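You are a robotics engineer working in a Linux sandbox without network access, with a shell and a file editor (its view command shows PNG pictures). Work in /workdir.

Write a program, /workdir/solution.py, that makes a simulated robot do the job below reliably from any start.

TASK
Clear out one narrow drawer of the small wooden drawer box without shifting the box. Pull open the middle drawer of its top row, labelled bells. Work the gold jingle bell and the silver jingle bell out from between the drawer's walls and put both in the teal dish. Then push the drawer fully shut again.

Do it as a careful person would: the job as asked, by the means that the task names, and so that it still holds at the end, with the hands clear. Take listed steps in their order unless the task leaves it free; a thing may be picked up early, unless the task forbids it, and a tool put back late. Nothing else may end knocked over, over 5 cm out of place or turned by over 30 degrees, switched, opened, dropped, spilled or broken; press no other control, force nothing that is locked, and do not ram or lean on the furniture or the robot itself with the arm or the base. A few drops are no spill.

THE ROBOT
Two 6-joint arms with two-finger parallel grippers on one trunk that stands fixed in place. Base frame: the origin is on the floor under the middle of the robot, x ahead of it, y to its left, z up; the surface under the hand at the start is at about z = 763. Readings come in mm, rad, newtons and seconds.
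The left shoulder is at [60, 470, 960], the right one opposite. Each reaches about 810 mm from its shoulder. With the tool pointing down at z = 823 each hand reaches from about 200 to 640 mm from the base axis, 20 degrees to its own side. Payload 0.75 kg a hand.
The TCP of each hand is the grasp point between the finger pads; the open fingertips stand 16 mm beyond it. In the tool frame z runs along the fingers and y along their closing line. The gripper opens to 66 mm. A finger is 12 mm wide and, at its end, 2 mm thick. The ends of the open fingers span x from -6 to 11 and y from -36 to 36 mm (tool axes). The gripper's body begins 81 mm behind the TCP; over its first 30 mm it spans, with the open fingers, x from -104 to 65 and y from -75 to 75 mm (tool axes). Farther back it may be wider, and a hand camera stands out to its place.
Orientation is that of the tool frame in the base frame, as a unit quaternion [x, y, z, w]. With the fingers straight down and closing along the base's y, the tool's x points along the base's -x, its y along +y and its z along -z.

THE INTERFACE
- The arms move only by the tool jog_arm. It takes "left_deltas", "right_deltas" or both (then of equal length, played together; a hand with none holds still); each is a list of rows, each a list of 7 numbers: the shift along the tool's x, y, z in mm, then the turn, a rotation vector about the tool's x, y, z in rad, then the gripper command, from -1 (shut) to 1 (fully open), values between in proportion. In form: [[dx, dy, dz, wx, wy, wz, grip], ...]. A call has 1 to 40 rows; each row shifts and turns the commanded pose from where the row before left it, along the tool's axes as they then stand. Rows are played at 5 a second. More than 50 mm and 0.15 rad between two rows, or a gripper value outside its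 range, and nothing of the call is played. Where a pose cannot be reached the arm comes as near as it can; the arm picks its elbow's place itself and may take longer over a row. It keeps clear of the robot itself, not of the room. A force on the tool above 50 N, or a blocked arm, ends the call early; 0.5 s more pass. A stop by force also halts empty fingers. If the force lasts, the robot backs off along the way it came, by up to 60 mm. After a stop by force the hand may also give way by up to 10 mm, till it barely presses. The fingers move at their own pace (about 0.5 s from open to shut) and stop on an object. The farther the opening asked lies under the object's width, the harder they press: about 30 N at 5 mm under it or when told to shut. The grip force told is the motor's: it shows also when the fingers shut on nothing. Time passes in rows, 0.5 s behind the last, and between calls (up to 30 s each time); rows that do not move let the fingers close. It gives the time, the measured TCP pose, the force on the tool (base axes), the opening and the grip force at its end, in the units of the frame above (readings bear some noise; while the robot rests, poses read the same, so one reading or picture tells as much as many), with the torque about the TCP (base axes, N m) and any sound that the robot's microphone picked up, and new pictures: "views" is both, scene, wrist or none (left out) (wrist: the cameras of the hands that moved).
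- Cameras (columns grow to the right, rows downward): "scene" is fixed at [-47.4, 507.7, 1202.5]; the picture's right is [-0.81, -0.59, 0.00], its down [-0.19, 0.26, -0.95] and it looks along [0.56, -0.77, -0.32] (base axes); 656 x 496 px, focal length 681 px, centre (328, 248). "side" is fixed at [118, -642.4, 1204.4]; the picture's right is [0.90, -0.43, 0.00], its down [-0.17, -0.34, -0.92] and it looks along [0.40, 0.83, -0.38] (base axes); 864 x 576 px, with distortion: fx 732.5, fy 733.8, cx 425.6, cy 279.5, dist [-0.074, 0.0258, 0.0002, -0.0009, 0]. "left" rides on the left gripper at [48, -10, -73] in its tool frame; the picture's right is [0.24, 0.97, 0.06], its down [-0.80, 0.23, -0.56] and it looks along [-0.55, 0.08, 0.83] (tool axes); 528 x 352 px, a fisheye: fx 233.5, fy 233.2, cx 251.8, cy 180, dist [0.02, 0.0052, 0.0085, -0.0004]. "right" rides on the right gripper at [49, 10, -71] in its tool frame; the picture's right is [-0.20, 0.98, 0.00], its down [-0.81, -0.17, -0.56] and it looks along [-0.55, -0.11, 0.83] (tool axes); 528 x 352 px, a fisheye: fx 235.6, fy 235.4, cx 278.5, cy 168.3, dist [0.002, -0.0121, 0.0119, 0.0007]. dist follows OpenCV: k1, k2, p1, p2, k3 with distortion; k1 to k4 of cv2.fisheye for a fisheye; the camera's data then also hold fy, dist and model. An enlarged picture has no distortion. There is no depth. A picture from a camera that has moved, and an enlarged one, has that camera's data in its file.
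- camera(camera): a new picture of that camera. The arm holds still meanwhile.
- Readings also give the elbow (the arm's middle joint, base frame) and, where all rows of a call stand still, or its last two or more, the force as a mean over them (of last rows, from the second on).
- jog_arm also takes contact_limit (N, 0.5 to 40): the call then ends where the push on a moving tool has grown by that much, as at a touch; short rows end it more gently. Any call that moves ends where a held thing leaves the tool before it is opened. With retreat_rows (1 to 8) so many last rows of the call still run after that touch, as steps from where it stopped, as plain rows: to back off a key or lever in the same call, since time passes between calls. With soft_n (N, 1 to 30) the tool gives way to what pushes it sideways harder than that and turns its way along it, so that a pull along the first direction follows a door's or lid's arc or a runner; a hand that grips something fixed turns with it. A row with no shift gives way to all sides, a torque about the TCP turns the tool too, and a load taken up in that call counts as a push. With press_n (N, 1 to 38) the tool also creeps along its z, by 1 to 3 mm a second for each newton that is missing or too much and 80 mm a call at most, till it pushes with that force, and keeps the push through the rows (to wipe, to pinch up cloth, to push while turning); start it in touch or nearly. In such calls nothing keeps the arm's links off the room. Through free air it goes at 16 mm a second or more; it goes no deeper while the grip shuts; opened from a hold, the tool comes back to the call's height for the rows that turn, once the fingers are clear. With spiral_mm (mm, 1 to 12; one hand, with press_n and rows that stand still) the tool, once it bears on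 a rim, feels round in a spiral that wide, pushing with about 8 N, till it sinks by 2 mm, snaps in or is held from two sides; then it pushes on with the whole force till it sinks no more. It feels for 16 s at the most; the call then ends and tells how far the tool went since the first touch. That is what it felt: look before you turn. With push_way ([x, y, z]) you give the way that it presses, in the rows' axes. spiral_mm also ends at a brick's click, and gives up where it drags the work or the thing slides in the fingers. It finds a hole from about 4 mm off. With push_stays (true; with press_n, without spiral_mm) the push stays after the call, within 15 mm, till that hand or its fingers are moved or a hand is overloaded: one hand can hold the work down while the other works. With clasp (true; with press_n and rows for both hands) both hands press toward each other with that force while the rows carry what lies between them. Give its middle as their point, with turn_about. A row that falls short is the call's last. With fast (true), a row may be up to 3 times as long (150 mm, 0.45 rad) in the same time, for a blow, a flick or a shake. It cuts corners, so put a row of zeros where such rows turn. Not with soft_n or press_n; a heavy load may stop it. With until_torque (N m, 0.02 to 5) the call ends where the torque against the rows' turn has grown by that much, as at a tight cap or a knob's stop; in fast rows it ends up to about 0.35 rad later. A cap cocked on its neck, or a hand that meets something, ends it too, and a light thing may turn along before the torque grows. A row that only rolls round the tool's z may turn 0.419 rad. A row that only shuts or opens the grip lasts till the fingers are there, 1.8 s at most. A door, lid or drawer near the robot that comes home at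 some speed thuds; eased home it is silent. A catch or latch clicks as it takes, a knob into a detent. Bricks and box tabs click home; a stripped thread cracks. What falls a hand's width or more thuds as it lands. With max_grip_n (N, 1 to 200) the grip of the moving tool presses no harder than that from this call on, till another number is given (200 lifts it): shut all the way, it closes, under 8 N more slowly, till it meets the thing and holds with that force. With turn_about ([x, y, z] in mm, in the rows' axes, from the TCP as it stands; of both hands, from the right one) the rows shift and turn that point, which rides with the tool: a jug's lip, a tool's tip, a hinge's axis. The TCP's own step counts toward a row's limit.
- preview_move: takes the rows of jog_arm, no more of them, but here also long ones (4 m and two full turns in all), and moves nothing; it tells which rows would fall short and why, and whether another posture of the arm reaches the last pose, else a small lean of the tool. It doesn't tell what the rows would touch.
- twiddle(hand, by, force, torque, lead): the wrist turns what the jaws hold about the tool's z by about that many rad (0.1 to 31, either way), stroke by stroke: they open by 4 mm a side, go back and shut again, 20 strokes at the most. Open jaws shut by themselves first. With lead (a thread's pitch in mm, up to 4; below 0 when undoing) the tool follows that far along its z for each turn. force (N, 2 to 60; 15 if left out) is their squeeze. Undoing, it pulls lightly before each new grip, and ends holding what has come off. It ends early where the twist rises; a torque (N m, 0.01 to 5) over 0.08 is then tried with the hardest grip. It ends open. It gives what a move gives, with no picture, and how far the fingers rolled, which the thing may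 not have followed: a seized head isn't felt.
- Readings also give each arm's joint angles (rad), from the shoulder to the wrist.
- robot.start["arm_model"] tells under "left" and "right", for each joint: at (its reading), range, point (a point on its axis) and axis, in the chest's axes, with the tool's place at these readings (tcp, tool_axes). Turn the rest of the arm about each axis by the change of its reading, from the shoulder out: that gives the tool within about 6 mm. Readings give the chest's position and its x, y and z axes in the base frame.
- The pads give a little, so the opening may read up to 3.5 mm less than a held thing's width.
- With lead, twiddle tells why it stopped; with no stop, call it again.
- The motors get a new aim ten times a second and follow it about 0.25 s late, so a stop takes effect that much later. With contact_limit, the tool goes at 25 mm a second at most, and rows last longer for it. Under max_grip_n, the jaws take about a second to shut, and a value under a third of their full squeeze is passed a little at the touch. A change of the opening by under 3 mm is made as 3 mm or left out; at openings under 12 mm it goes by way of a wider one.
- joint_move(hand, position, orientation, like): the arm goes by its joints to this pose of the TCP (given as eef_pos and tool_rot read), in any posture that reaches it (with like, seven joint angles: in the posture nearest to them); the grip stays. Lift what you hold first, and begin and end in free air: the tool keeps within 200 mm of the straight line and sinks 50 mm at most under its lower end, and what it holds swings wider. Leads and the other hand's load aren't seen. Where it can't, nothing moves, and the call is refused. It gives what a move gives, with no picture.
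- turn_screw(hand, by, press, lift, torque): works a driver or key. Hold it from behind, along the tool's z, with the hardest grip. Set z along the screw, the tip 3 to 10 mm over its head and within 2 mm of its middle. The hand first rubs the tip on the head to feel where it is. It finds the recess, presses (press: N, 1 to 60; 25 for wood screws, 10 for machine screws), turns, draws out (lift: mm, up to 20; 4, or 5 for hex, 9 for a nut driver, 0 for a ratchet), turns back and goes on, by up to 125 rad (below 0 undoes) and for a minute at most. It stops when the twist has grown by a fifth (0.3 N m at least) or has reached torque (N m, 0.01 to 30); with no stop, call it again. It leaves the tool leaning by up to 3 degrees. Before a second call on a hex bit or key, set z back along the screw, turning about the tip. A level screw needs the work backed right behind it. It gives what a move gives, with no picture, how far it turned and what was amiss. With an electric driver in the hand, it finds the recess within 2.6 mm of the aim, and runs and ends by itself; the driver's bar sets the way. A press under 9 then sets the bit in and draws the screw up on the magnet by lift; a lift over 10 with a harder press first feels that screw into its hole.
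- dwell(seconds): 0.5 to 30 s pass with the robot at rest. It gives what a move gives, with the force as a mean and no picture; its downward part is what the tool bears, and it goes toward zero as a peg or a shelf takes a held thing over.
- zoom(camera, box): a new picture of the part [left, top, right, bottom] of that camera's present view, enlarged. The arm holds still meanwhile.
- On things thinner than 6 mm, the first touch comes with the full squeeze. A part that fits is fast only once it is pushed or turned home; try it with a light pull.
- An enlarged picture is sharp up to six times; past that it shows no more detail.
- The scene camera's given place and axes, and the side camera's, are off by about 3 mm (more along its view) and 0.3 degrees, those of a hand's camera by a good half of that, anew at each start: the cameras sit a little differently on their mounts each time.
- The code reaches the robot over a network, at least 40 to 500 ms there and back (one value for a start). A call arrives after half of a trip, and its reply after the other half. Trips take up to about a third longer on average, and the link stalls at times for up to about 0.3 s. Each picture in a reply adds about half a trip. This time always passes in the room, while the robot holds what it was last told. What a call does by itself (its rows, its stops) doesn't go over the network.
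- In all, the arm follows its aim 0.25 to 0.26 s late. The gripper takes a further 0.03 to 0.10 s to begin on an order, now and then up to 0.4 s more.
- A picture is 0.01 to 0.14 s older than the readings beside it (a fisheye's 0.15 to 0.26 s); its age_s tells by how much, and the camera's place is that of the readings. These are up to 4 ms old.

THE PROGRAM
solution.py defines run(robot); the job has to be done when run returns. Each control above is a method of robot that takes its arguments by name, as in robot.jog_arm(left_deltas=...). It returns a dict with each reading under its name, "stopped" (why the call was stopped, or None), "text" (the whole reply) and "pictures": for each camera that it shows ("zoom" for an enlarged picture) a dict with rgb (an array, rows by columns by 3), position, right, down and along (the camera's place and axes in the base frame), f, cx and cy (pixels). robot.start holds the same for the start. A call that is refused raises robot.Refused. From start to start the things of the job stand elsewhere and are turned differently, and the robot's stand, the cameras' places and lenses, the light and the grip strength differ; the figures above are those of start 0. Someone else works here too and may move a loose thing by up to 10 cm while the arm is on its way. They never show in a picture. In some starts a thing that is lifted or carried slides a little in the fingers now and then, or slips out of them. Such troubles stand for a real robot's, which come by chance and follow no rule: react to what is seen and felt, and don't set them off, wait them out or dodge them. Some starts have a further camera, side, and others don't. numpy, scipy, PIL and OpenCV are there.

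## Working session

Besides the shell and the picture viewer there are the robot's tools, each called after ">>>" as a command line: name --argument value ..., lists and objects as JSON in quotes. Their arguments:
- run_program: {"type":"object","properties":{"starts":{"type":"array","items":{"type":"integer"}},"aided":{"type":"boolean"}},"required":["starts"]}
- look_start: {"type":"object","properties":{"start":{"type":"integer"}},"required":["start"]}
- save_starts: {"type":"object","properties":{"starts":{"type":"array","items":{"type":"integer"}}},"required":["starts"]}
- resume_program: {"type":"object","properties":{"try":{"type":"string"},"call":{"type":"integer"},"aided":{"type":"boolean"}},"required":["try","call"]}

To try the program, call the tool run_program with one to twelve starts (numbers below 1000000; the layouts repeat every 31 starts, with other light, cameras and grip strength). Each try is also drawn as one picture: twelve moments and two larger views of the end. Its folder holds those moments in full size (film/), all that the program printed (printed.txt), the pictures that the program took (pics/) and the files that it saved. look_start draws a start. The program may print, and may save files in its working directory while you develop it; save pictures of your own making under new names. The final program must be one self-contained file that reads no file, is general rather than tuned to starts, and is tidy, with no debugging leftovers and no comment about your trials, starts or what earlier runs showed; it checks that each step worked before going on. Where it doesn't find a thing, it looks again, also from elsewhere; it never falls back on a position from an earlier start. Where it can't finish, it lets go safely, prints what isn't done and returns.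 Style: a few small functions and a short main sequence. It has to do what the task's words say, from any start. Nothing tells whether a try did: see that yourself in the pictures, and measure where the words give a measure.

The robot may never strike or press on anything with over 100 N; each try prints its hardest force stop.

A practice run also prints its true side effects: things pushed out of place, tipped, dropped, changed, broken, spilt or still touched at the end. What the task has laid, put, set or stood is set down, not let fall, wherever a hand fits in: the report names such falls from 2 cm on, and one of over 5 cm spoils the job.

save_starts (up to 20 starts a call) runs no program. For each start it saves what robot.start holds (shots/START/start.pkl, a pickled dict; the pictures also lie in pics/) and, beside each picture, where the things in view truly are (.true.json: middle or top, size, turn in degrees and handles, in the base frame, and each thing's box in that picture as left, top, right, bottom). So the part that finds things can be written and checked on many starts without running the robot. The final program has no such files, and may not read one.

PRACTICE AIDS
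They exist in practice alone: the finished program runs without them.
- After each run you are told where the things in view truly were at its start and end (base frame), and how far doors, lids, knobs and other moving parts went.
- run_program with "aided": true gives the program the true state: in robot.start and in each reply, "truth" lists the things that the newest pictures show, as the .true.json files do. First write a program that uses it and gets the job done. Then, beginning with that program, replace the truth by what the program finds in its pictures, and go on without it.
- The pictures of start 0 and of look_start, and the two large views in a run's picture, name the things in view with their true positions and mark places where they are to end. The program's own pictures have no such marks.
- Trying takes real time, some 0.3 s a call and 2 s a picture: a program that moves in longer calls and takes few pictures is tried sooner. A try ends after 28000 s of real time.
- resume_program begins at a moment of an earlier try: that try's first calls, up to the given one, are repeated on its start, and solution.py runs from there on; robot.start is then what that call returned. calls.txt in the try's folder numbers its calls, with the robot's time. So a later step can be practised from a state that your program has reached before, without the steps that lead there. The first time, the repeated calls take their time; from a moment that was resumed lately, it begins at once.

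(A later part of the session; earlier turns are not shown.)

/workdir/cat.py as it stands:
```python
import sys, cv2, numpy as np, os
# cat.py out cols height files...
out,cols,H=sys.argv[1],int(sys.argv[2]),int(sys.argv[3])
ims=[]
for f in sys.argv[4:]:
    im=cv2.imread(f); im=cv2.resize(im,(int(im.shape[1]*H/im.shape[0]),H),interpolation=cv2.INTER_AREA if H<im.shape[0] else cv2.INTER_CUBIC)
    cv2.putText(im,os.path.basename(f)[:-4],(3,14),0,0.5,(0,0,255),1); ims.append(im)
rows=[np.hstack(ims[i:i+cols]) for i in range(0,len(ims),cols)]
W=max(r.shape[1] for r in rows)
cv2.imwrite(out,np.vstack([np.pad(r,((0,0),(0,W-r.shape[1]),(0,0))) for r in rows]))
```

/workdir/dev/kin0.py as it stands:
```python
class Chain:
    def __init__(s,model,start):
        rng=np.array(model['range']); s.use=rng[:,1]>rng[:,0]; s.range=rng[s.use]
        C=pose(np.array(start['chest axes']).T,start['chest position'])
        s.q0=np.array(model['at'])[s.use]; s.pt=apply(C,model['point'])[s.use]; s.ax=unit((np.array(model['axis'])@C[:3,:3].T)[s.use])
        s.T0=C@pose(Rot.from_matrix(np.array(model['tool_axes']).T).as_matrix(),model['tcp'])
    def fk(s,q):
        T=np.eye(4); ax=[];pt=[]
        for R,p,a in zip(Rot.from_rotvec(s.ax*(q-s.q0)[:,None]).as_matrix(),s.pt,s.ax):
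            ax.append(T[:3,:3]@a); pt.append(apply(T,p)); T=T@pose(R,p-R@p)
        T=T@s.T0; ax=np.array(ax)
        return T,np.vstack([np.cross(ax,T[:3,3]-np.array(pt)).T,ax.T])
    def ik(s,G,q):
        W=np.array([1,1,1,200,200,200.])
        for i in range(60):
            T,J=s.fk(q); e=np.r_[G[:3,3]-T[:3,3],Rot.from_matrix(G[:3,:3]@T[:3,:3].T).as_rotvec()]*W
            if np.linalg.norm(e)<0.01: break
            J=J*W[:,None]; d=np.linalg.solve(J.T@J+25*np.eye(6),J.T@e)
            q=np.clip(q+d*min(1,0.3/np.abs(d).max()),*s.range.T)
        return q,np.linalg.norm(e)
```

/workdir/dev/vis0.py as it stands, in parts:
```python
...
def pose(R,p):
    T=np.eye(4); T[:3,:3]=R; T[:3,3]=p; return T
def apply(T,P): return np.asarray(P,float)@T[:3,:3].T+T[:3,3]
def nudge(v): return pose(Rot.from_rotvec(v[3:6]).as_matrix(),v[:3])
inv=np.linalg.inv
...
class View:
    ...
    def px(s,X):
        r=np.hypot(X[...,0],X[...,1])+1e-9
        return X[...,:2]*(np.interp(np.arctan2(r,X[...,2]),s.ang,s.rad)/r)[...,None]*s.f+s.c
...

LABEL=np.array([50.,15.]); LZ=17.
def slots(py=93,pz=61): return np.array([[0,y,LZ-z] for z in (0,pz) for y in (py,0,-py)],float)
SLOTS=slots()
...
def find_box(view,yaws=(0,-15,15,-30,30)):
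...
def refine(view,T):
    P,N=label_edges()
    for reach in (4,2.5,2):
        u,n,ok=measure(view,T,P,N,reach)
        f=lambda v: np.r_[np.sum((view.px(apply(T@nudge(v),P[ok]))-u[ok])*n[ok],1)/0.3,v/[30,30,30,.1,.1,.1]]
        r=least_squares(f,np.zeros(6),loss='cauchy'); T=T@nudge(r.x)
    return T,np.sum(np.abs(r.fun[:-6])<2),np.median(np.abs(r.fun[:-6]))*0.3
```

```bash
cd /workdir; sed -i 's/LABEL=np.array(\[50.,15.\]); LZ=17./LABEL=np.array([50.3,14.5]); LZ=22./; s/def slots(py=93,pz=61)/def slots(py=93.33,pz=61)/' dev/vis0.py
cat > dev/hand0.py <<'E'
import pickle
np.set_printoptions(suppress=True,precision=1,linewidth=200)
class Log:
    def __init__(s, robot):
        s.r=robot; s.log=[('start',{},robot.start)]; s.start=robot.start; s.Refused=robot.Refused
    def __getattr__(s,n):
        def f(**k):
            out=getattr(s.r,n)(**k); s.log.append((n,k,out)); return out
        return f
    def note(s,**k): s.log[-1][1].update(k)
    def save(s): pickle.dump(s.log,open('log.pkl','wb'))
def truth(r): return {x['name']:x for x in r['truth']}
DOWN=np.diag([-1.,1,-1])
def ori(pitch=0,yaw=0,roll=0,lean=0):
    return Rot.from_euler('ZXY',[yaw,lean,-pitch],degrees=True).as_matrix()@DOWN@Rot.from_euler('z',roll,degrees=True).as_matrix()
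def between(A,B):
    D=inv(A)@B; return np.r_[D[:3,3],Rot.from_matrix(D[:3,:3]).as_rotvec()]
def line(A,B,step,turn):
    d=between(A,B); n=int(max(1,np.ceil(np.linalg.norm(d[:3])/step),np.ceil(np.linalg.norm(d[3:])/turn)))
    return [A@nudge(d*(i+1)/n) for i in range(n)]
class Hand:
    def __init__(s,robot,side):
        s.robot,s.side,s.reply=robot,side,robot.start
        s.chain=Chain(robot.start['arm_model'][side],robot.start)
        s.aim=s.read(); s.opening=66.
        s.mount=inv(s.aim)@View(robot.start['pictures'][side]).T
        s.lead=np.array([[-3,-20,-8,-3,-6,-3],[2,9,8,3,2,3]])/1000
        s.dp=np.zeros(3); s.dR=np.eye(3); s.box=None
    def get(s,n): return np.array(s.reply[f'{s.side}_{n}'],float)
    def read(s): return pose(Rot.from_quat(s.get('tool_rot')).as_matrix(),s.get('eef_pos'))
    def joints(s): return s.chain.ik(s.read(),s.get('joint angles')[s.chain.use])[0]
    def true(s):
        T=s.read(); return inv(s.box)@pose(s.dR@T[:3,:3],T[:3,3]+s.dp)
    def to_read(s,G):
        G=s.box@G; return pose(s.dR.T@G[:3,:3],G[:3,3]-s.dp)
    def play(s,aims,**k):
        rows=[]
        for A in aims:
            for B in line(s.aim,A,48,0.145):
                rows.append([*map(float,between(s.aim,B)),s.opening/33-1]); s.aim=B
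        for i in range(0,len(rows),40):
            s.reply=s.robot.jog_arm(**{s.side+'_deltas':rows[i:i+40]},**k)
            if s.reply['stopped']:
                print('STOP',s.reply['stopped']); s.aim=s.read(); return False
        return True
    def drive(s,goal,step=25,**k):
        q=q0=s.joints(); lead=s.lead.mean(0); aims=[]; way=np.zeros(6)
        for T in line(s.read(),goal,step,0.11):
            q2,miss=s.chain.ik(T,q); d=q2-q; q=q2
            way=np.where(np.abs(d)>0.0007,np.sign(d),way)
            lead=np.where(way>0,s.lead[1],np.where(way<0,s.lead[0],s.lead.mean(0)))
            aims.append(s.chain.fk(q+lead)[0])
        ok=s.play(aims+aims[-1:],**k); qn=s.joints()
        moved=(np.abs(qn-q0)>0.004)&(way!=0)
        print(s.side[0],'drive miss %.1f'%miss,'err',s.read()[:3,3]-goal[:3,3],'qerr',(qn-q)*1000,'way',way,'F',s.get('ft_force'),s.get('finger_gap'))
        s.robot.note(goal=goal,way=way,q=q,lead=lead)
        return ok
    def go(s,p,R,**k): return s.drive(s.to_read(pose(R,p)),**k)
    def grip(s,opening,**k):
        s.opening=float(opening); s.play([s.aim]*2,**k); print('grip',opening,s.get('finger_gap'),s.get('grasp_force'))
    def look(s):
        v=View(s.robot.camera(camera=s.side)['pictures'][s.side]); s.view=v
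        pred=inv(s.true()@s.mount)
        sc,T,ok=find_box(v,yaws=(np.degrees(np.arctan2(s.box[1,0],s.box[0,0])),))
        C=[refine(v,pred)]
        if sc>1.5:
            d=(inv(pred)@T)[:3,3]; T=T@pose(np.eye(3),[0,-93.33*round(d[1]/93.33),-61*round(d[2]/61)])
            C.append(refine(v,T))
        T,n,med=max(C,key=lambda c:c[1])
        if n<45: print('  look failed',n); return
        s.robot.note(T=T,n=n)
        old=s.true(); G=s.box@inv(T)@inv(s.mount); Rd=s.read()
        s.dp=G[:3,3]-Rd[:3,3]; s.dR=G[:3,:3]@Rd[:3,:3].T
        print('  look',n,round(med,2),'tcp',s.true()[:3,3],'jump',s.true()[:3,3]-old[:3,3],'dp',s.dp,np.degrees(Rot.from_matrix(s.dR).as_rotvec()))
    def zoom(s,P,half):
        u=s.view.px(apply(inv(s.true()@s.mount),P)); h,w=s.view.rgb.shape[:2]
        r=s.robot.zoom(camera=s.side,box=[int(max(0,u[0]-half)),int(max(0,u[1]-half)),int(min(w,u[0]+half)),int(min(h,u[1]+half))])
        s.robot.note(T=inv(s.true()@s.mount)); return r
def true_box(robot):
    t=truth(robot.start); a=t['bells drawer']['axis']
    R=Rot.from_euler('z',np.arctan2(-a[1],-a[0])).as_matrix()
    return pose(R,np.array(t['bells drawer']['handles'][0])+R@[15,0,0])
def run(robot):
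    robot=Log(robot)
    try: main(robot)
    finally: robot.save()
E
cat dev/vis0.py dev/kin0.py dev/hand0.py > solution.py; cat >> solution.py <<'E'
def rep(h):
    t=truth(h.reply); print('   TRUTH',[(n,x['centre'],x.get('now'),x.get('size'),x.get('yaw')) for n,x in t.items() if 'bell' in n or 'box' in n])
def main(robot):
    B=true_box(robot)
    side='left' if B[1,3]>0 else 'right'; sg=1 if side=='left' else -1
    h=Hand(robot,side); o=Hand(robot,'right' if side=='left' else 'left'); h.box=o.box=B
    o.drive(pose(ori(),[280,-sg*380,1050]))
    h.opening=0.
    h.go([-105,0,100],ori(45)); h.look()
    h.opening=40.
    h.go([-60,0,40],ori(50)); h.look()
    h.go([-40,0,20],ori(50),step=10); h.look()
    h.go([-30,0,10],ori(50),step=5); h.look()
    h.go([-21,0,4],ori(50),step=5); h.look()
    h.go([-21,0,4],ori(50),step=5); h.look(); h.zoom([-15,0,0],80)
    h.grip(0); h.look(); rep(h)
    for x in (10,25,45,65,80,90):
        h.go([-21-x,0,4],ori(50),step=4); robot.camera(camera=side); rep(h)
    h.zoom([-105,0,0],80)
    h.grip(40); rep(h)
    h.go([-135,0,30],ori(50),step=10); robot.camera(camera=side)
    h.go([-135,0,100],ori(40),step=10); robot.camera(camera=side)
    h.opening=66.
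    for p,pt in (([-60,0,120],20),([-30,0,110],10),([-30,0,80],0),([-50,0,70],0)):
        h.go(p,ori(pt),views='both'); h.zoom([-45,0,0],90); rep(h)
    print(h.reply['truth'])
E
```

```text
(no output)
```

>>> run_program --starts '[2]' --aided true

```text
start 2: the program ran to its end; ended at 48 s after 42 calls; force stops 0; side effects: none; picture: runs/005_start2/film.png
truly, at the start (base frame, mm): bells drawer middle [544.0, 49.0, 842.0], slid to 0.0 (shut 0.0, open 95.0); sorting dish middle [376.0, -124.0, 770.0], turned -73.0 degrees; small drawer box middle [553.0, 50.0, 822.0], turned -85.0 degrees; buttons drawer middle [536.0, 142.0, 842.0], slid to 0.0 (shut 0.0, open 95.0); foam drawer middle [536.0, 142.0, 781.0], slid to 0.0 (shut 0.0, open 95.0); twine drawer middle [551.0, -44.0, 842.0], slid to 0.0 (shut 0.0, open 95.0); enamel dot backing film middle [449.0, 263.0, 758.0], turned -70.0 degrees; gems drawer middle [544.0, 49.0, 781.0], slid to 0.0 (shut 0.0, open 95.0); spare drawer middle [551.0, -44.0, 781.0], slid to 0.0 (shut 0.0, open 95.0); blue pulpboard tag middle [443.0, 349.0, 758.0], turned -111.0 degrees; cream pulpboard tag middle [404.0, 425.0, 758.0], turned -47.0 degrees; press crank middle [717.0, 209.0, 890.0], turned to 0.0 degrees (shut 0.0, open 1080.0)
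truly, at the end (base frame, mm): bells drawer middle [456.0, 45.0, 842.0], slid to 85.6 (shut 0.0, open 95.0); jingle bell middle [425.0, 63.0, 837.0], turned -36.0 degrees; sorting dish middle [376.0, -124.0, 770.0], turned -73.0 degrees; jingle bell middle [455.0, 40.0, 837.0], turned 36.0 degrees; small drawer box middle [552.0, 52.0, 822.0], turned -86.0 degrees; buttons drawer middle [535.0, 144.0, 842.0], slid to 0.0 (shut 0.0, open 95.0); twine drawer middle [548.0, -42.0, 842.0], slid to 0.0 (shut 0.0, open 95.0); gems drawer middle [542.0, 51.0, 781.0], slid to 0.0 (shut 0.0, open 95.0); foam drawer middle [535.0, 144.0, 781.0], slid to 0.0 (shut 0.0, open 95.0); spare drawer middle [548.0, -42.0, 781.0], slid to 0.0 (shut 0.0, open 95.0); enamel dot backing film middle [449.0, 263.0, 758.0], turned -70.0 degrees; large enamel dot middle [418.0, 282.0, 760.0], turned -70.0 degrees; large enamel dot middle [429.0, 286.0, 760.0], turned -70.0 degrees; large enamel dot middle [440.0, 290.0, 760.0], turned -70.0 degrees; large enamel dot middle [450.0, 294.0, 760.0], turned -70.0 degrees; press crank middle [717.0, 209.0, 890.0], turned to 0.0 degrees (shut 0.0, open 1080.0)
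truly, parts that move: bells drawer slides from 0 (shut) to 95 (open) mm: 0 at the start, 0 to 85.6 on the way, 85.6 at the end; buttons drawer slides from 0 (shut) to 95 (open) mm: 0 at the start, 0 to 0 on the way, 0 at the end; foam drawer slides from 0 (shut) to 95 (open) mm: 0 at the start, 0 to 0 on the way, 0 at the end; twine drawer slides from 0 (shut) to 95 (open) mm: 0 at the start, 0 to 0 on the way, 0 at the end; gems drawer slides from 0 (shut) to 95 (open) mm: 0 at the start, 0 to 0 on the way, 0 at the end; spare drawer slides from 0 (shut) to 95 (open) mm: 0 at the start, 0 to 0 on the way, 0 at the end; press crank turns from 0 (shut) to 1080 (open) degrees: 0 at the start, 0 to 0 on the way, 0 at the end; stamp press lid turns from 0 (shut) to 186 (open) degrees: -1.2 at the start, -1.2 to -1.2 on the way, -1.2 at the end
42.0]], 'moves': 'slides', 'axis': [-1.0, -0.07, 0.0], 'now': 85.6, 'shut_open': [0.0, 95.0]}, {'name': 'jingle bell', 'centre': [425.0, 63.0, 837.0], 'size': [17.0, 17.0, 18.0], 'yaw': -36.0, 'tilt': 0, 'foot_top_z': [828.0, 846.0]}, {'name': 'sorting dish', 'centre': [376.0, -124.0, 770.0], 'size': [90.0, 88.0, 25.0], 'yaw': -73.0, 'tilt': 0, 'foot_top_z': [758.0, 783.0]}, {'name': 'jingle bell', 'centre': [455.0, 40.0, 837.0], 'size': [17.0, 17.0, 18.0], 'yaw': 36.0, 'tilt': 0, 'foot_top_z': [828.0, 846.0]}, {'name': 'small drawer box', 'centre': [552.0, 52.0, 822.0], 'size': [284.0, 135.0, 128.0], 'yaw': -86.0, 'tilt': 0, 'foot_top_z': [758.0, 886.0]}, {'name': 'buttons drawer', 'centre': [535.0, 144.0, 842.0], 'handles': [[462.0, 139.0, 842.0]], 'moves': 'slides', 'axis': [-1.0, -0.07, 0.0], 'now': 0.0, 'shut_open': [0.0, 95.0]}, {'name': 'twine drawer', 'centre': [548.0, -42.0, 842.0], 'handles': [[475.0, -47.0, 842.0]], 'moves':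 'slides', 'axis': [-1.0, -0.07, 0.0], 'now': 0.0, 'shut_open': [0.0, 95.0]}, {'name': 'gems drawer', 'centre': [542.0, 51.0, 781.0], 'handles': [[468.0, 46.0, 781.0]], 'moves': 'slides', 'axis': [-1.0, -0.07, 0.0], 'now': 0.0, 'shut_open': [0.0, 95.0]}, {'name': 'foam drawer', 'centre': [535.0, 144.0, 781.0], 'handles': [[462.0, 139.0, 781.0]], 'moves': 'slides', 'axis': [-1.0, -0.07, 0.0], 'now': 0.0, 'shut_open': [0.0, 95.0]}, {'name': 'spare drawer', 'centre': [548.0, -42.0, 781.0], 'handles': [[475.0, -47.0, 781.0]], 'moves': 'slides', 'axis': [-1.0, -0.07, 0.0], 'now': 0.0, 'shut_open': [0.0, 95.0]}, {'name': 'enamel dot backing film', 'centre': [449.0, 263.0, 758.0], 'size': [75.0, 80.0, 1.0], 'yaw': -70.0, 'tilt': 0, 'foot_top_z': [758.0, 759.0]}, {'name': 'large enamel dot', 'centre': [418.0, 282.0, 760.0], 'size': [8.0, 8.0, 3.0], 'yaw': -70.0, 'tilt': 0, 'foot_top_z': [759.0, 762.0]}, {'name': 'large enamel dot', 'centre': [429.0, 286.0, 760.0], 'size': [8.0, 8.0, 3.0], 'yaw': -70.0, 'tilt': 0, 'foot_top_z': [759.0, 762.0]}, {'name': 'large enamel dot', 'centre': [440.0, 290.0, 760.0], 'size': [8.0, 8.0, 3.0], 'yaw': -70.0, 'tilt': 0, 'foot_top_z': [759.0, 762.0]}, {'name': 'large enamel dot', 'centre': [450.0, 294.0, 760.0], 'size': [8.0, 8.0, 3.0], 'yaw': -70.0, 'tilt': 0, 'foot_top_z': [759.0, 762.0]}, {'name': 'press crank', 'centre': [717.0, 209.0, 890.0], 'handles': [[703.0, 200.0, 914.0]], 'moves': 'turns', 'axis': [-0.85, -0.52, 0.0], 'pivot': [738.0, 221.0, 852.0], 'now': 0.0, 'shut_open': [0.0, 1080.0]}]
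```

```bash
cd /workdir; cut -c1-260 runs/005_start2/printed.txt | head -40; P=runs/005_start2/pics; Z=($P/*zoom.png); L=($P/*left.png); echo ${#L[@]}; python3 cat.py v/a.png 4 400 ${Z[0]} ${Z[2]} ${Z[3]} ${Z[4]} ${L[13]} ${L[16]} ${L[19]}
```

```text
r drive miss 0.0 err [-0.7 -1.2  1.9] qerr [-11.4 -13.6   4.5   9.3  -5.3  -9.7] way [-1. -1.  1.  0. -1. -1.] F [9.8 6.  4.9] 65.9
l drive miss 0.0 err [-0.3 -1.5  1.5] qerr [ 1.2 -1.8 -1.8 -0.2 -3.5 -0.5] way [ 1.  1. -1. -1. -1.  1.] F [-5.3 15.7 -0.4] 0.0
  look 161 0.1 tcp [-118.8  -10.8  106.4] jump [-13.4  -9.3   4.9] dp [-12.6 -10.3   4.9] [-1.1  0.2 -3.6]
l drive miss 0.0 err [ 1.7 -0.9  1.3] qerr [-2.7 -0.9 -2.9 -1.  -5.9 -0.1] way [-1.  1. -1. -1. -1.  1.] F [-9.1 13.8  3.7] 40.1
  look 138 0.07 tcp [-59.   -2.7  39.4] jump [-0.5 -1.6 -2. ] dp [-13. -12.   3.] [-0.8  0.6 -3.6]
l drive miss 0.0 err [ 0.8 -0.9  1.2] qerr [ -0.3   3.6 -12.3   7.6   7.8  -7. ] way [-1.  1. -1. -1. -1.  1.] F [-8.3 13.9  4. ] 40.1
  look 113 0.08 tcp [-39.7  -1.2  21.2] jump [-0.4 -0.2  0. ] dp [-13.4 -12.2   3. ] [-0.7  0.5 -3.7]
l drive miss 0.0 err [ 0.6 -0.3  0.8] qerr [-0.8  1.2 -6.3  5.1  3.2 -0.9] way [-1.  1. -1. -1. -1.  1.] F [-9.5 13.3  3.6] 40.1
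  look 111 0.09 tcp [-29.3  -0.5  10.5] jump [ 0.1 -0.1 -0.3] dp [-13.3 -12.4   2.7] [-0.7  0.4 -3.6]
l drive miss 0.0 err [ 0.4 -1.1  1.9] qerr [ 0.1 -1.1 -4.9  2.8  1.   1.7] way [-1.  1. -1. -1. -1. -1.] F [-8.6 12.   4.5] 40.1
  look 110 0.09 tcp [-20.7  -1.1   6. ] jump [-0.1 -0.   0.1] dp [-13.4 -12.4   2.8] [-0.7  0.6 -3.7]
l drive miss 0.0 err [-0.4  0.3  0.1] qerr [-1.3 -4.   4.3  5.5 -5.3 -2.1] way [ 0.  1.  1. -1.  1.  1.] F [ 2.1 -3.2  3.2] 40.1
  look 113 0.11 tcp [-21.2   0.2   4.1] jump [ 0.2 -0.1  0. ] dp [-13.2 -12.5   2.8] [-0.6  0.6 -3.5]
grip 0 14.6 24.8
  look 115 0.1 tcp [-21.1  -1.6   4. ] jump [ 0.4 -1.7 -0.1] dp [-12.7 -14.1   2.7] [-0.7  0.6 -3.1]
   TRUTH [('bells drawer', [543.0, 51.0, 842.0], 0.0, None, None), ('small drawer box', [553.0, 51.0, 822.0], None, [284.0, 135.0, 128.0], -86.0)]
l drive miss 0.0 err [ 2.5 -1.4 -0.1] qerr [-2.9  4.6 -6.7 -5.8 -6.   2.2] way [ 1. -1.  1. -1. -1.  1.] F [ 13.9 -19.9  -5.3] 14.6
   TRUTH [('bells drawer', [535.0, 50.0, 842.0], 8.1, None, None), ('small drawer box', [553.0, 51.0, 822.0], None, [284.0, 135.0, 128.0], -86.0)]
l drive miss 0.0 err [ 3.  -0.8  0. ] qerr [-3.8  6.1 -9.6 -4.2 -1.3 -4.8] way [ 1. -1.  1.  0.  1.  1.] F [ 13.8 -18.4  -8.3] 14.6
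   TRUTH [('bells drawer', [521.0, 49.0, 842.0], 22.2, None, None), ('small drawer box', [552.0, 51.0, 822.0], None, [284.0, 135.0, 128.0], -86.0)]
l drive miss 0.0 err [ 3.4 -0.8  0.2] qerr [ -4.3   6.8 -11.7  -3.1   0.9  -7.7] way [ 1. -1.  1.  0.  1.  1.] F [ 13.  -18.3  -5.5] 14.4
   TRUTH [('bells drawer', [501.0, 48.0, 842.0], 42.2, None, None), ('small drawer box', [552.0, 51.0, 822.0], None, [284.0, 135.0, 128.0], -86.0)]
l drive miss 0.0 err [ 3.3 -0.6  0.5] qerr [-4.4  4.6 -7.5 -7.2 -1.1 -3.2] way [ 1. -1.  1.  1.  1.  1.] F [ 12.8 -17.   -6.6] 14.4
   TRUTH [('bells drawer', [480.0, 46.0, 842.0], 62.2, None, None), ('small drawer box', [552.0, 52.0, 822.0], None, [284.0, 135.0, 128.0], -86.0)]
l drive miss 0.0 err [4.5 0.  0.6] qerr [ -5.9   5.7  -7.2 -12.8   0.7  -0.8] way [ 1. -1.  1.  1.  1.  1.] F [ 11.4 -17.4  -6.3] 14.4
   TRUTH [('bells drawer', [466.0, 46.0, 842.0], 75.9, None, None), ('small drawer box', [552.0, 52.0, 822.0], None, [284.0, 135.0, 128.0], -86.0)]
l drive miss 0.0 err [4.6 0.2 0.7] qerr [ -6.4   5.5  -7.1 -12.4   1.4   0.2] way [ 1. -1.  1.  1.  1.  1.] F [ 12.4 -16.9  -6.1] 14.4
   TRUTH [('bells drawer', [456.0, 45.0, 842.0], 85.6, None, None), ('small drawer box', [552.0, 52.0, 822.0], None, [284.0, 135.0, 128.0], -86.0)]
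grip 40 40.5 0.1
   TRUTH [('bells drawer', [456.0, 45.0, 842.0], 85.6, None, None), ('small drawer box', [552.0, 52.0, 822.0], None, [284.0, 135.0, 128.0], -86.0)]
l drive miss 0.0 err [ 0.3  1.  -3.6] qerr [-0.6  7.2  2.1 -4.8 -0.6  4. ] way [ 1. -1.  1.  1.  1. -1.] F [  5.8 -15.4  -7.2] 40.5
l drive miss 0.0 err [-0.1  0.2 -3.5] qerr [ 1.6  5.2  5.8 -8.3 -4.2  6.3] way [-1. -1. -1.  1.  1. -1.] F [-0.7  0.3 -8.3] 40.5
l drive miss 0.0 err [-0.2 -0.4  0.5] qerr [ 0.8 -5.   7.8 -0.9 -9.   2.6] way [-1.  1. -1.  1.  1. -1.] F [-14.1  19.3  -4.1] 65.9
   TRUTH [('bells drawer', [456.0, 45.0, 842.0], 85.6, None, None), ('jingle bell', [455.0, 40.0, 837.0], None, [17.0, 17.0, 18.0], 36.0), ('small drawer box', [552.0, 52.0, 822.0], None, [284.0, 135.0, 128.0], -86.0)]
l drive miss 0.0 err [ 1.1 -1.2  0.4] qerr [  0.6  11.6 -23.1  -1.8  10.4   1.8] way [-1.  1. -1.  1.  1. -1.] F [-20.   21.6  -6.8] 65.9
   TRUTH [('bells drawer', [456.0, 45.0, 842.0], 85.6, None, None), ('jingle bell', [455.0, 40.0, 837.0], None, [17.0, 17.0, 18.0], 36.0), ('small drawer box', [552.0, 52.0, 822.0], None, [284.0, 135.0, 128.0], -86.0)]
l drive miss 0.0 err [ 1.  -0.8  0.4] qerr [ -1.3  24.2 -49.1   3.2  24.6   2.3] way [-1.  1. -1.  1.  1. -1.] F [-15.5  14.8  -3.3] 65.9
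   TRUTH [('bells drawer', [456.0, 45.0, 842.0], 85.6, None, None), ('jingle bell', [455.0, 40.0, 837.0], None, [17.0, 17.0, 18.0], 36.0), ('small drawer box', [552.0, 52.0, 822.0], None, [284.0, 135.0, 128.0], -86.0)]
l drive miss 0.0 err [ -1.9   1.1 -11. ] qerr [ 1.1 21.1 -3.3  0.3  7.6  2.5] way [ 1. -1.  1. -1. -1.  1.] F [ 12.6 -13.1  -1.7] 65.9
   TRUTH [('bells drawer', [456.0, 45.0, 842.0], 85.6, None, None), ('jingle bell', [455.0, 40.0, 837.0], None, [17.0, 17.0, 18.0], 36.0), ('small drawer box', [552.0, 52.0, 822.0], None, [284.0, 135.0, 128.0], -86.0)]
20
```

View /workdir/v/a.png

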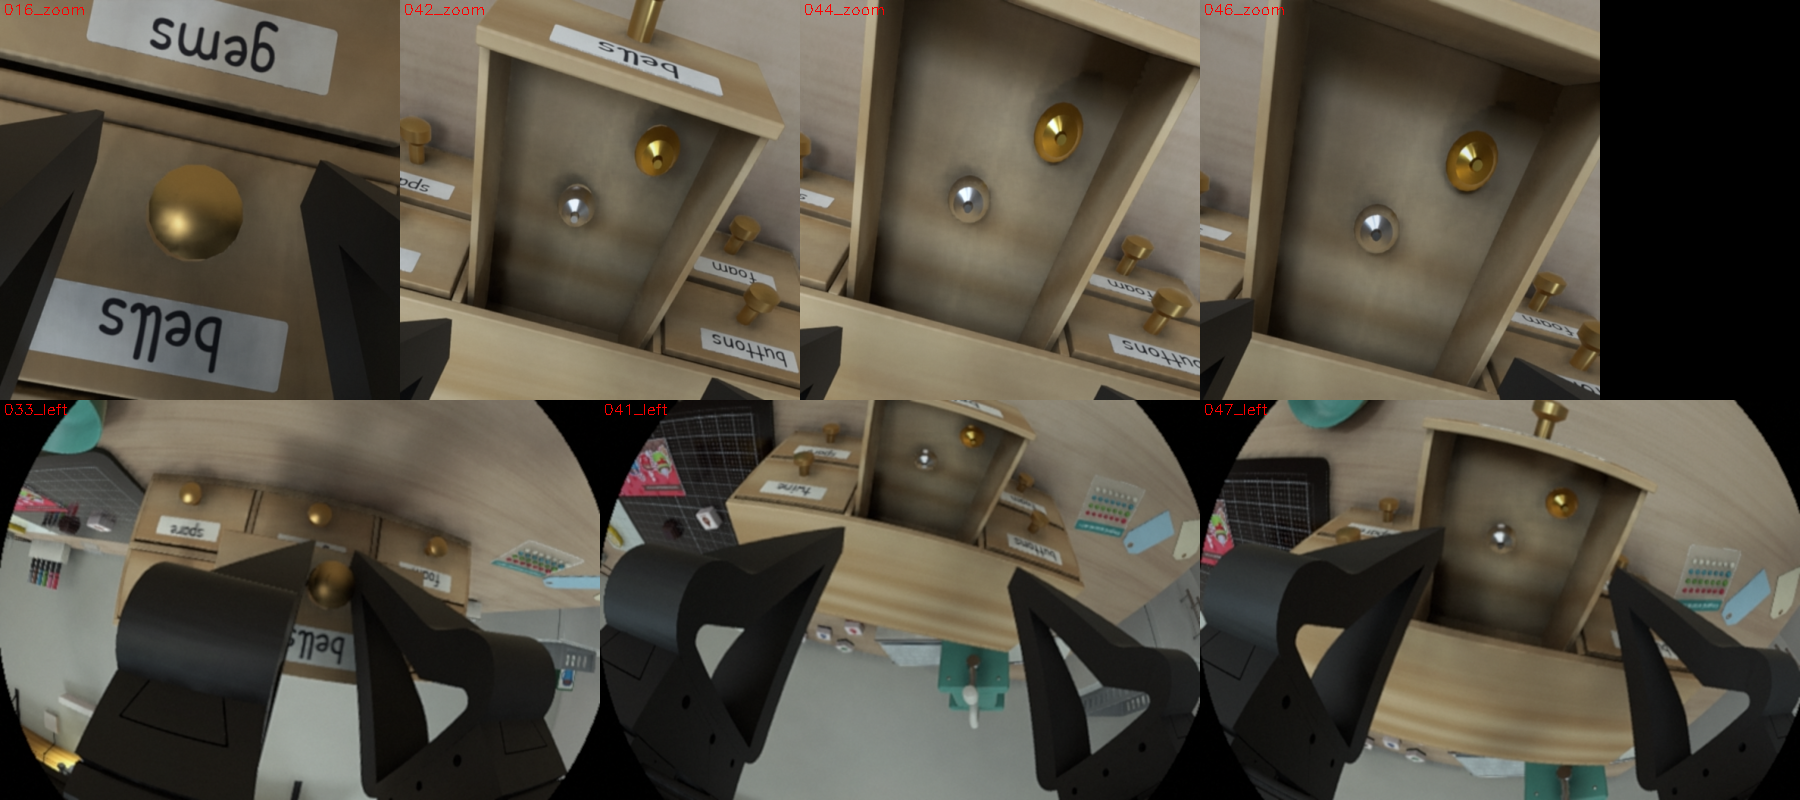

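```bash
cd /workdir; cat dev/vis0.py dev/kin0.py dev/hand0.py > solution.py; cat >> solution.py <<'E'
def main(robot):
    import io,contextlib
    B=true_box(robot)
    side='left' if B[1,3]>0 else 'right'; sg=1 if side=='left' else -1
    h=Hand(robot,side); o=Hand(robot,'right' if side=='left' else 'left'); h.box=o.box=B
    with open('out.txt','w') as f, contextlib.redirect_stdout(f):
        o.drive(pose(ori(),[280,-sg*420,1050]))
        h.opening=0.
        h.go([-105,0,100],ori(45)); h.look()
        rng=np.random.default_rng(1); n=0
        while n<36:
            p=rng.uniform([-150,-70,30],[-60,70,140]); R=ori(rng.uniform(-5,55),0,rng.uniform(-90,90),rng.uniform(-25,25))
            G=pose(R,p); q,miss=h.chain.ik(h.to_read(G),h.joints())
            if miss>0.1 or q[4]<0.45 or q[2]<0.5: continue
            u=h.view.px(apply(inv(G@h.mount),SLOTS))
            if np.sum((u[:,1]>10)&(u[:,1]<140+0.3*np.abs(u[:,0]-264))&(np.abs(u[:,0]-264)<190))<5: continue
            h.go(p,R); h.look(); n+=1
E
```

```text
(no output)
```

>>> run_program --starts '[2,5,9,16]' --aided true

```text
start 2: the program ran to its end; ended at 120 s after 75 calls; force stops 0; side effects: none; picture: runs/006_start2/film.png
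truly, at the start (base frame, mm): bells drawer middle [544.0, 49.0, 842.0], slid to 0.0 (shut 0.0, open 95.0); sorting dish middle [376.0, -124.0, 770.0], turned -73.0 degrees; small drawer box middle [553.0, 50.0, 822.0], turned -85.0 degrees; buttons drawer middle [536.0, 142.0, 842.0], slid to 0.0 (shut 0.0, open 95.0); foam drawer middle [536.0, 142.0, 781.0], slid to 0.0 (shut 0.0, open 95.0); twine drawer middle [551.0, -44.0, 842.0], slid to 0.0 (shut 0.0, open 95.0); enamel dot backing film middle [449.0, 263.0, 758.0], turned -70.0 degrees; gems drawer middle [544.0, 49.0, 781.0], slid to 0.0 (shut 0.0, open 95.0); spare drawer middle [551.0, -44.0, 781.0], slid to 0.0 (shut 0.0, open 95.0); blue pulpboard tag middle [443.0, 349.0, 758.0], turned -111.0 degrees; cream pulpboard tag middle [404.0, 425.0, 758.0], turned -47.0 degrees; press crank middle [717.0, 209.0, 890.0], turned to 0.0 degrees (shut 0.0, open 1080.0)
truly, at the end (base frame, mm): bells drawer middle [544.0, 49.0, 842.0], slid to 0.0 (shut 0.0, open 95.0); sorting dish middle [376.0, -124.0, 770.0], turned -73.0 degrees; small drawer box middle [553.0, 50.0, 822.0], turned -85.0 degrees; twine drawer middle [551.0, -44.0, 842.0], slid to 0.0 (shut 0.0, open 95.0); spare drawer middle [551.0, -44.0, 781.0], slid to 0.0 (shut 0.0, open 95.0); gems drawer middle [544.0, 49.0, 781.0], slid to 0.0 (shut 0.0, open 95.0); buttons drawer middle [536.0, 142.0, 842.0], slid to 0.0 (shut 0.0, open 95.0); foam drawer middle [536.0, 142.0, 781.0], slid to 0.0 (shut 0.0, open 95.0); small enamel dot middle [437.0, 229.0, 760.0], turned -70.0 degrees; small enamel dot middle [448.0, 233.0, 760.0], turned -70.0 degrees; small enamel dot middle [434.0, 238.0, 760.0], turned -70.0 degrees; small enamel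 dot middle [459.0, 237.0, 760.0], turned -70.0 degrees; small enamel dot middle [445.0, 242.0, 760.0], turned -70.0 degrees; small enamel dot middle [470.0, 241.0, 760.0], turned -70.0 degrees; small enamel dot middle [431.0, 246.0, 760.0], turned -70.0 degrees; small enamel dot middle [456.0, 246.0, 760.0], turned -70.0 degrees
truly, parts that move: bells drawer slides from 0 (shut) to 95 (open) mm: 0 at the start, 0 to 0 on the way, 0 at the end; buttons drawer slides from 0 (shut) to 95 (open) mm: 0 at the start, 0 to 0 on the way, 0 at the end; foam drawer slides from 0 (shut) to 95 (open) mm: 0 at the start, 0 to 0 on the way, 0 at the end; twine drawer slides from 0 (shut) to 95 (open) mm: 0 at the start, 0 to 0 on the way, 0 at the end; gems drawer slides from 0 (shut) to 95 (open) mm: 0 at the start, 0 to 0 on the way, 0 at the end; spare drawer slides from 0 (shut) to 95 (open) mm: 0 at the start, 0 to 0 on the way, 0 at the end; press crank turns from 0 (shut) to 1080 (open) degrees: 0 at the start, 0 to 0 on the way, 0 at the end; stamp press lid turns from 0 (shut) to 186 (open) degrees: -1.2 at the start, -1.2 to -1.2 on the way, -1.2 at the end

start 5: the program ran to its end; ended at 100 s after 75 calls; force stops 0; side effects: none; picture: runs/006_start5/film.png
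truly, at the start (base frame, mm): bells drawer middle [539.0, -86.0, 836.0], slid to 0.0 (shut 0.0, open 95.0); sorting dish middle [354.0, -251.0, 764.0], turned 12.0 degrees; small drawer box middle [549.0, -87.0, 816.0], turned -96.0 degrees; twine spool middle [508.0, -159.0, 838.0], turned -96.0 degrees; twine drawer middle [529.0, -179.0, 836.0], slid to 0.0 (shut 0.0, open 95.0); buttons drawer middle [549.0, 7.0, 836.0], slid to 0.0 (shut 0.0, open 95.0); spare drawer middle [529.0, -179.0, 775.0], slid to 0.0 (shut 0.0, open 95.0); enamel dot backing film middle [483.0, 147.0, 752.0], turned -105.0 degrees; large enamel dot middle [469.0, 180.0, 754.0], turned -105.0 degrees; large enamel dot middle [480.0, 177.0, 754.0], turned -105.0 degrees; large enamel dot middle [491.0, 174.0, 754.0], turned -105.0 degrees; large enamel dot middle [502.0, 171.0, 754.0], turned -105.0 degrees; foam drawer middle [549.0, 7.0, 775.0], slid to 0.0 (shut 0.0, open 95.0); gems drawer middle [539.0, -86.0, 775.0], slid to 0.0 (shut 0.0, open 95.0); blue pulpboard tag middle [510.0, 231.0, 752.0], turned -94.0 degrees; ink pad lid middle [613.0, -392.0, 764.0], turned -80.0 degrees
truly, at the end (base frame, mm): bells drawer middle [539.0, -86.0, 836.0], slid to 0.0 (shut 0.0, open 95.0); sorting dish middle [354.0, -251.0, 764.0], turned 12.0 degrees; small drawer box middle [549.0, -87.0, 816.0], turned -96.0 degrees; buttons drawer middle [549.0, 7.0, 836.0], slid to 0.0 (shut 0.0, open 95.0); foam drawer middle [549.0, 7.0, 775.0], slid to 0.0 (shut 0.0, open 95.0); gems drawer middle [539.0, -86.0, 775.0], slid to 0.0 (shut 0.0, open 95.0); enamel dot backing film middle [483.0, 147.0, 752.0], turned -105.0 degrees; twine drawer middle [529.0, -179.0, 836.0], slid to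 0.0 (shut 0.0, open 95.0); large enamel dot middle [469.0, 180.0, 754.0], turned -105.0 degrees; spare drawer middle [529.0, -179.0, 775.0], slid to 0.0 (shut 0.0, open 95.0); blue pulpboard tag middle [510.0, 231.0, 752.0], turned -94.0 degrees; cream pulpboard tag middle [497.0, 287.0, 752.0], turned -105.0 degrees; stamp press lid middle [725.0, -118.0, 763.0], turned to -1.2 degrees (shut 0.0, open 186.0); hinged stamp press middle [731.0, -116.0, 760.0], turned -68.0 degrees
truly, parts that move: bells drawer slides from 0 (shut) to 95 (open) mm: 0 at the start, 0 to 0 on the way, 0 at the end; twine drawer slides from 0 (shut) to 95 (open) mm: 0 at the start, 0 to 0 on the way, 0 at the end; buttons drawer slides from 0 (shut) to 95 (open) mm: 0 at the start, 0 to 0 on the way, 0 at the end; spare drawer slides from 0 (shut) to 95 (open) mm: 0 at the start, 0 to 0 on the way, 0 at the end; foam drawer slides from 0 (shut) to 95 (open) mm: 0 at the start, 0 to 0 on the way, 0 at the end; gems drawer slides from 0 (shut) to 95 (open) mm: 0 at the start, 0 to 0 on the way, 0 at the end; stamp press lid turns from 0 (shut) to 186 (open) degrees: -1.2 at the start, -1.2 to -1.2 on the way, -1.2 at the end; press crank turns from 0 (shut) to 1080 (open) degrees: 0 at the start, 0 to 0 on the way, 0 at the end

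start 9: the program ran to its end; ended at 109 s after 75 calls; force stops 0; side effects: none; picture: runs/006_start9/film.png
truly, at the start (base frame, mm): bells drawer middle [511.0, 38.0, 835.0], slid to 0.0 (shut 0.0, open 95.0); sorting dish middle [364.0, -84.0, 764.0], turned -78.0 degrees; small drawer box middle [521.0, 38.0, 814.0], turned -87.0 degrees; buttons drawer middle [506.0, 131.0, 835.0], slid to 0.0 (shut 0.0, open 95.0); twine drawer middle [517.0, -56.0, 835.0], slid to 0.0 (shut 0.0, open 95.0); foam drawer middle [506.0, 131.0, 774.0], slid to 0.0 (shut 0.0, open 95.0); enamel dot backing film middle [454.0, 250.0, 751.0], turned -78.0 degrees; blue pulpboard tag middle [405.0, 330.0, 751.0], turned -56.0 degrees; gems drawer middle [511.0, 38.0, 774.0], slid to 0.0 (shut 0.0, open 95.0); spare drawer middle [517.0, -56.0, 774.0], slid to 0.0 (shut 0.0, open 95.0); press crank middle [684.0, 257.0, 883.0], turned to 0.0 degrees (shut 0.0, open 1080.0); cream pulpboard tag middle [499.0, 394.0, 751.0], turned -136.0 degrees
truly, at the end (base frame, mm): bells drawer middle [511.0, 38.0, 835.0], slid to 0.0 (shut 0.0, open 95.0); sorting dish middle [364.0, -84.0, 764.0], turned -78.0 degrees; small drawer box middle [521.0, 38.0, 814.0], turned -87.0 degrees; twine spool middle [493.0, -40.0, 836.0], turned -87.0 degrees; twine drawer middle [517.0, -56.0, 835.0], slid to 0.0 (shut 0.0, open 95.0); buttons drawer middle [506.0, 131.0, 835.0], slid to 0.0 (shut 0.0, open 95.0); gems drawer middle [511.0, 38.0, 774.0], slid to 0.0 (shut 0.0, open 95.0); spare drawer middle [517.0, -56.0, 774.0], slid to 0.0 (shut 0.0, open 95.0); foam drawer middle [506.0, 131.0, 774.0], slid to 0.0 (shut 0.0, open 95.0); enamel dot backing film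 middle [454.0, 250.0, 751.0], turned -78.0 degrees; cocoa card middle [557.0, -413.0, 758.0], turned -85.0 degrees; blue pulpboard tag middle [405.0, 330.0, 751.0], turned -56.0 degrees; stamp press lid middle [675.0, -2.0, 762.0], turned to -1.2 degrees (shut 0.0, open 186.0); hinged stamp press middle [681.0, -2.0, 759.0], turned -87.0 degrees; pull tab middle [585.0, -488.0, 758.0], slid to 0.0 (shut 0.0, open 12.0); clear stamp block middle [575.0, -559.0, 764.0], turned -86.0 degrees
truly, parts that move: bells drawer slides from 0 (shut) to 95 (open) mm: 0 at the start, 0 to 0 on the way, 0 at the end; buttons drawer slides from 0 (shut) to 95 (open) mm: 0 at the start, 0 to 0 on the way, 0 at the end; twine drawer slides from 0 (shut) to 95 (open) mm: 0 at the start, 0 to 0 on the way, 0 at the end; foam drawer slides from 0 (shut) to 95 (open) mm: 0 at the start, 0 to 0 on the way, 0 at the end; gems drawer slides from 0 (shut) to 95 (open) mm: 0 at the start, 0 to 0 on the way, 0 at the end; spare drawer slides from 0 (shut) to 95 (open) mm: 0 at the start, 0 to 0 on the way, 0 at the end; press crank turns from 0 (shut) to 1080 (open) degrees: 0 at the start, 0 to 0 on the way, 0 at the end; pull tab slides from 0 (shut) to 12 (open) mm: 0 at the start, 0 to 0 on the way, 0 at the end

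start 16: the program ran to its end; ended at 104 s after 75 calls; force stops 0; side effects: none; picture: runs/006_start16/film.png
truly, at the start (base frame, mm): bells drawer middle [551.0, -2.0, 835.0], slid to 0.0 (shut 0.0, open 95.0); sorting dish middle [361.0, -135.0, 764.0], turned -8.0 degrees; small drawer box middle [560.0, -2.0, 814.0], turned -93.0 degrees; buttons drawer middle [555.0, 91.0, 835.0], slid to 0.0 (shut 0.0, open 95.0); twine drawer middle [546.0, -95.0, 835.0], slid to 0.0 (shut 0.0, open 95.0); foam drawer middle [555.0, 91.0, 774.0], slid to 0.0 (shut 0.0, open 95.0); spare drawer middle [546.0, -95.0, 774.0], slid to 0.0 (shut 0.0, open 95.0); enamel dot backing film middle [516.0, 212.0, 751.0], turned -133.0 degrees; gems drawer middle [551.0, -2.0, 774.0], slid to 0.0 (shut 0.0, open 95.0); cream pulpboard tag middle [486.0, 353.0, 751.0], turned -123.0 degrees; blue pulpboard tag middle [557.0, 296.0, 751.0], turned -141.0 degrees
truly, at the end (base frame, mm): bells drawer middle [551.0, -2.0, 835.0], slid to 0.0 (shut 0.0, open 95.0); sorting dish middle [361.0, -135.0, 764.0], turned -8.0 degrees; small drawer box middle [560.0, -2.0, 814.0], turned -93.0 degrees; twine drawer middle [546.0, -95.0, 835.0], slid to 0.0 (shut 0.0, open 95.0); spare drawer middle [546.0, -95.0, 774.0], slid to 0.0 (shut 0.0, open 95.0); gems drawer middle [551.0, -2.0, 774.0], slid to 0.0 (shut 0.0, open 95.0); buttons drawer middle [555.0, 91.0, 835.0], slid to 0.0 (shut 0.0, open 95.0); foam drawer middle [555.0, 91.0, 774.0], slid to 0.0 (shut 0.0, open 95.0); enamel dot backing film middle [516.0, 212.0, 751.0], turned -133.0 degrees; large enamel dot middle [519.0, 248.0, 753.0], turned -133.0 degrees; cocoa card middle [546.0,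 -455.0, 758.0], turned -91.0 degrees; pull tab middle [566.0, -532.0, 758.0], slid to -0.0 (shut 0.0, open 12.0); clear stamp block middle [548.0, -602.0, 764.0], turned -92.0 degrees; ink pad lid middle [642.0, -304.0, 763.0], turned -76.0 degrees; blue pulpboard tag middle [557.0, 296.0, 751.0], turned -141.0 degrees
truly, parts that move: bells drawer slides from 0 (shut) to 95 (open) mm: 0 at the start, 0 to 0 on the way, 0 at the end; buttons drawer slides from 0 (shut) to 95 (open) mm: 0 at the start, 0 to 0 on the way, 0 at the end; twine drawer slides from 0 (shut) to 95 (open) mm: 0 at the start, 0 to 0 on the way, 0 at the end; foam drawer slides from 0 (shut) to 95 (open) mm: 0 at the start, 0 to 0 on the way, 0 at the end; spare drawer slides from 0 (shut) to 95 (open) mm: 0 at the start, 0 to 0 on the way, 0 at the end; gems drawer slides from 0 (shut) to 95 (open) mm: 0 at the start, 0 to 0 on the way, 0 at the end; stamp press lid turns from 0 (shut) to 186 (open) degrees: -1.2 at the start, -1.2 to -1.2 on the way, -1.2 at the end; pull tab slides from 0 (shut) to 12 (open) mm: -0 at the start, -0 to -0 on the way, -0 at the end
```

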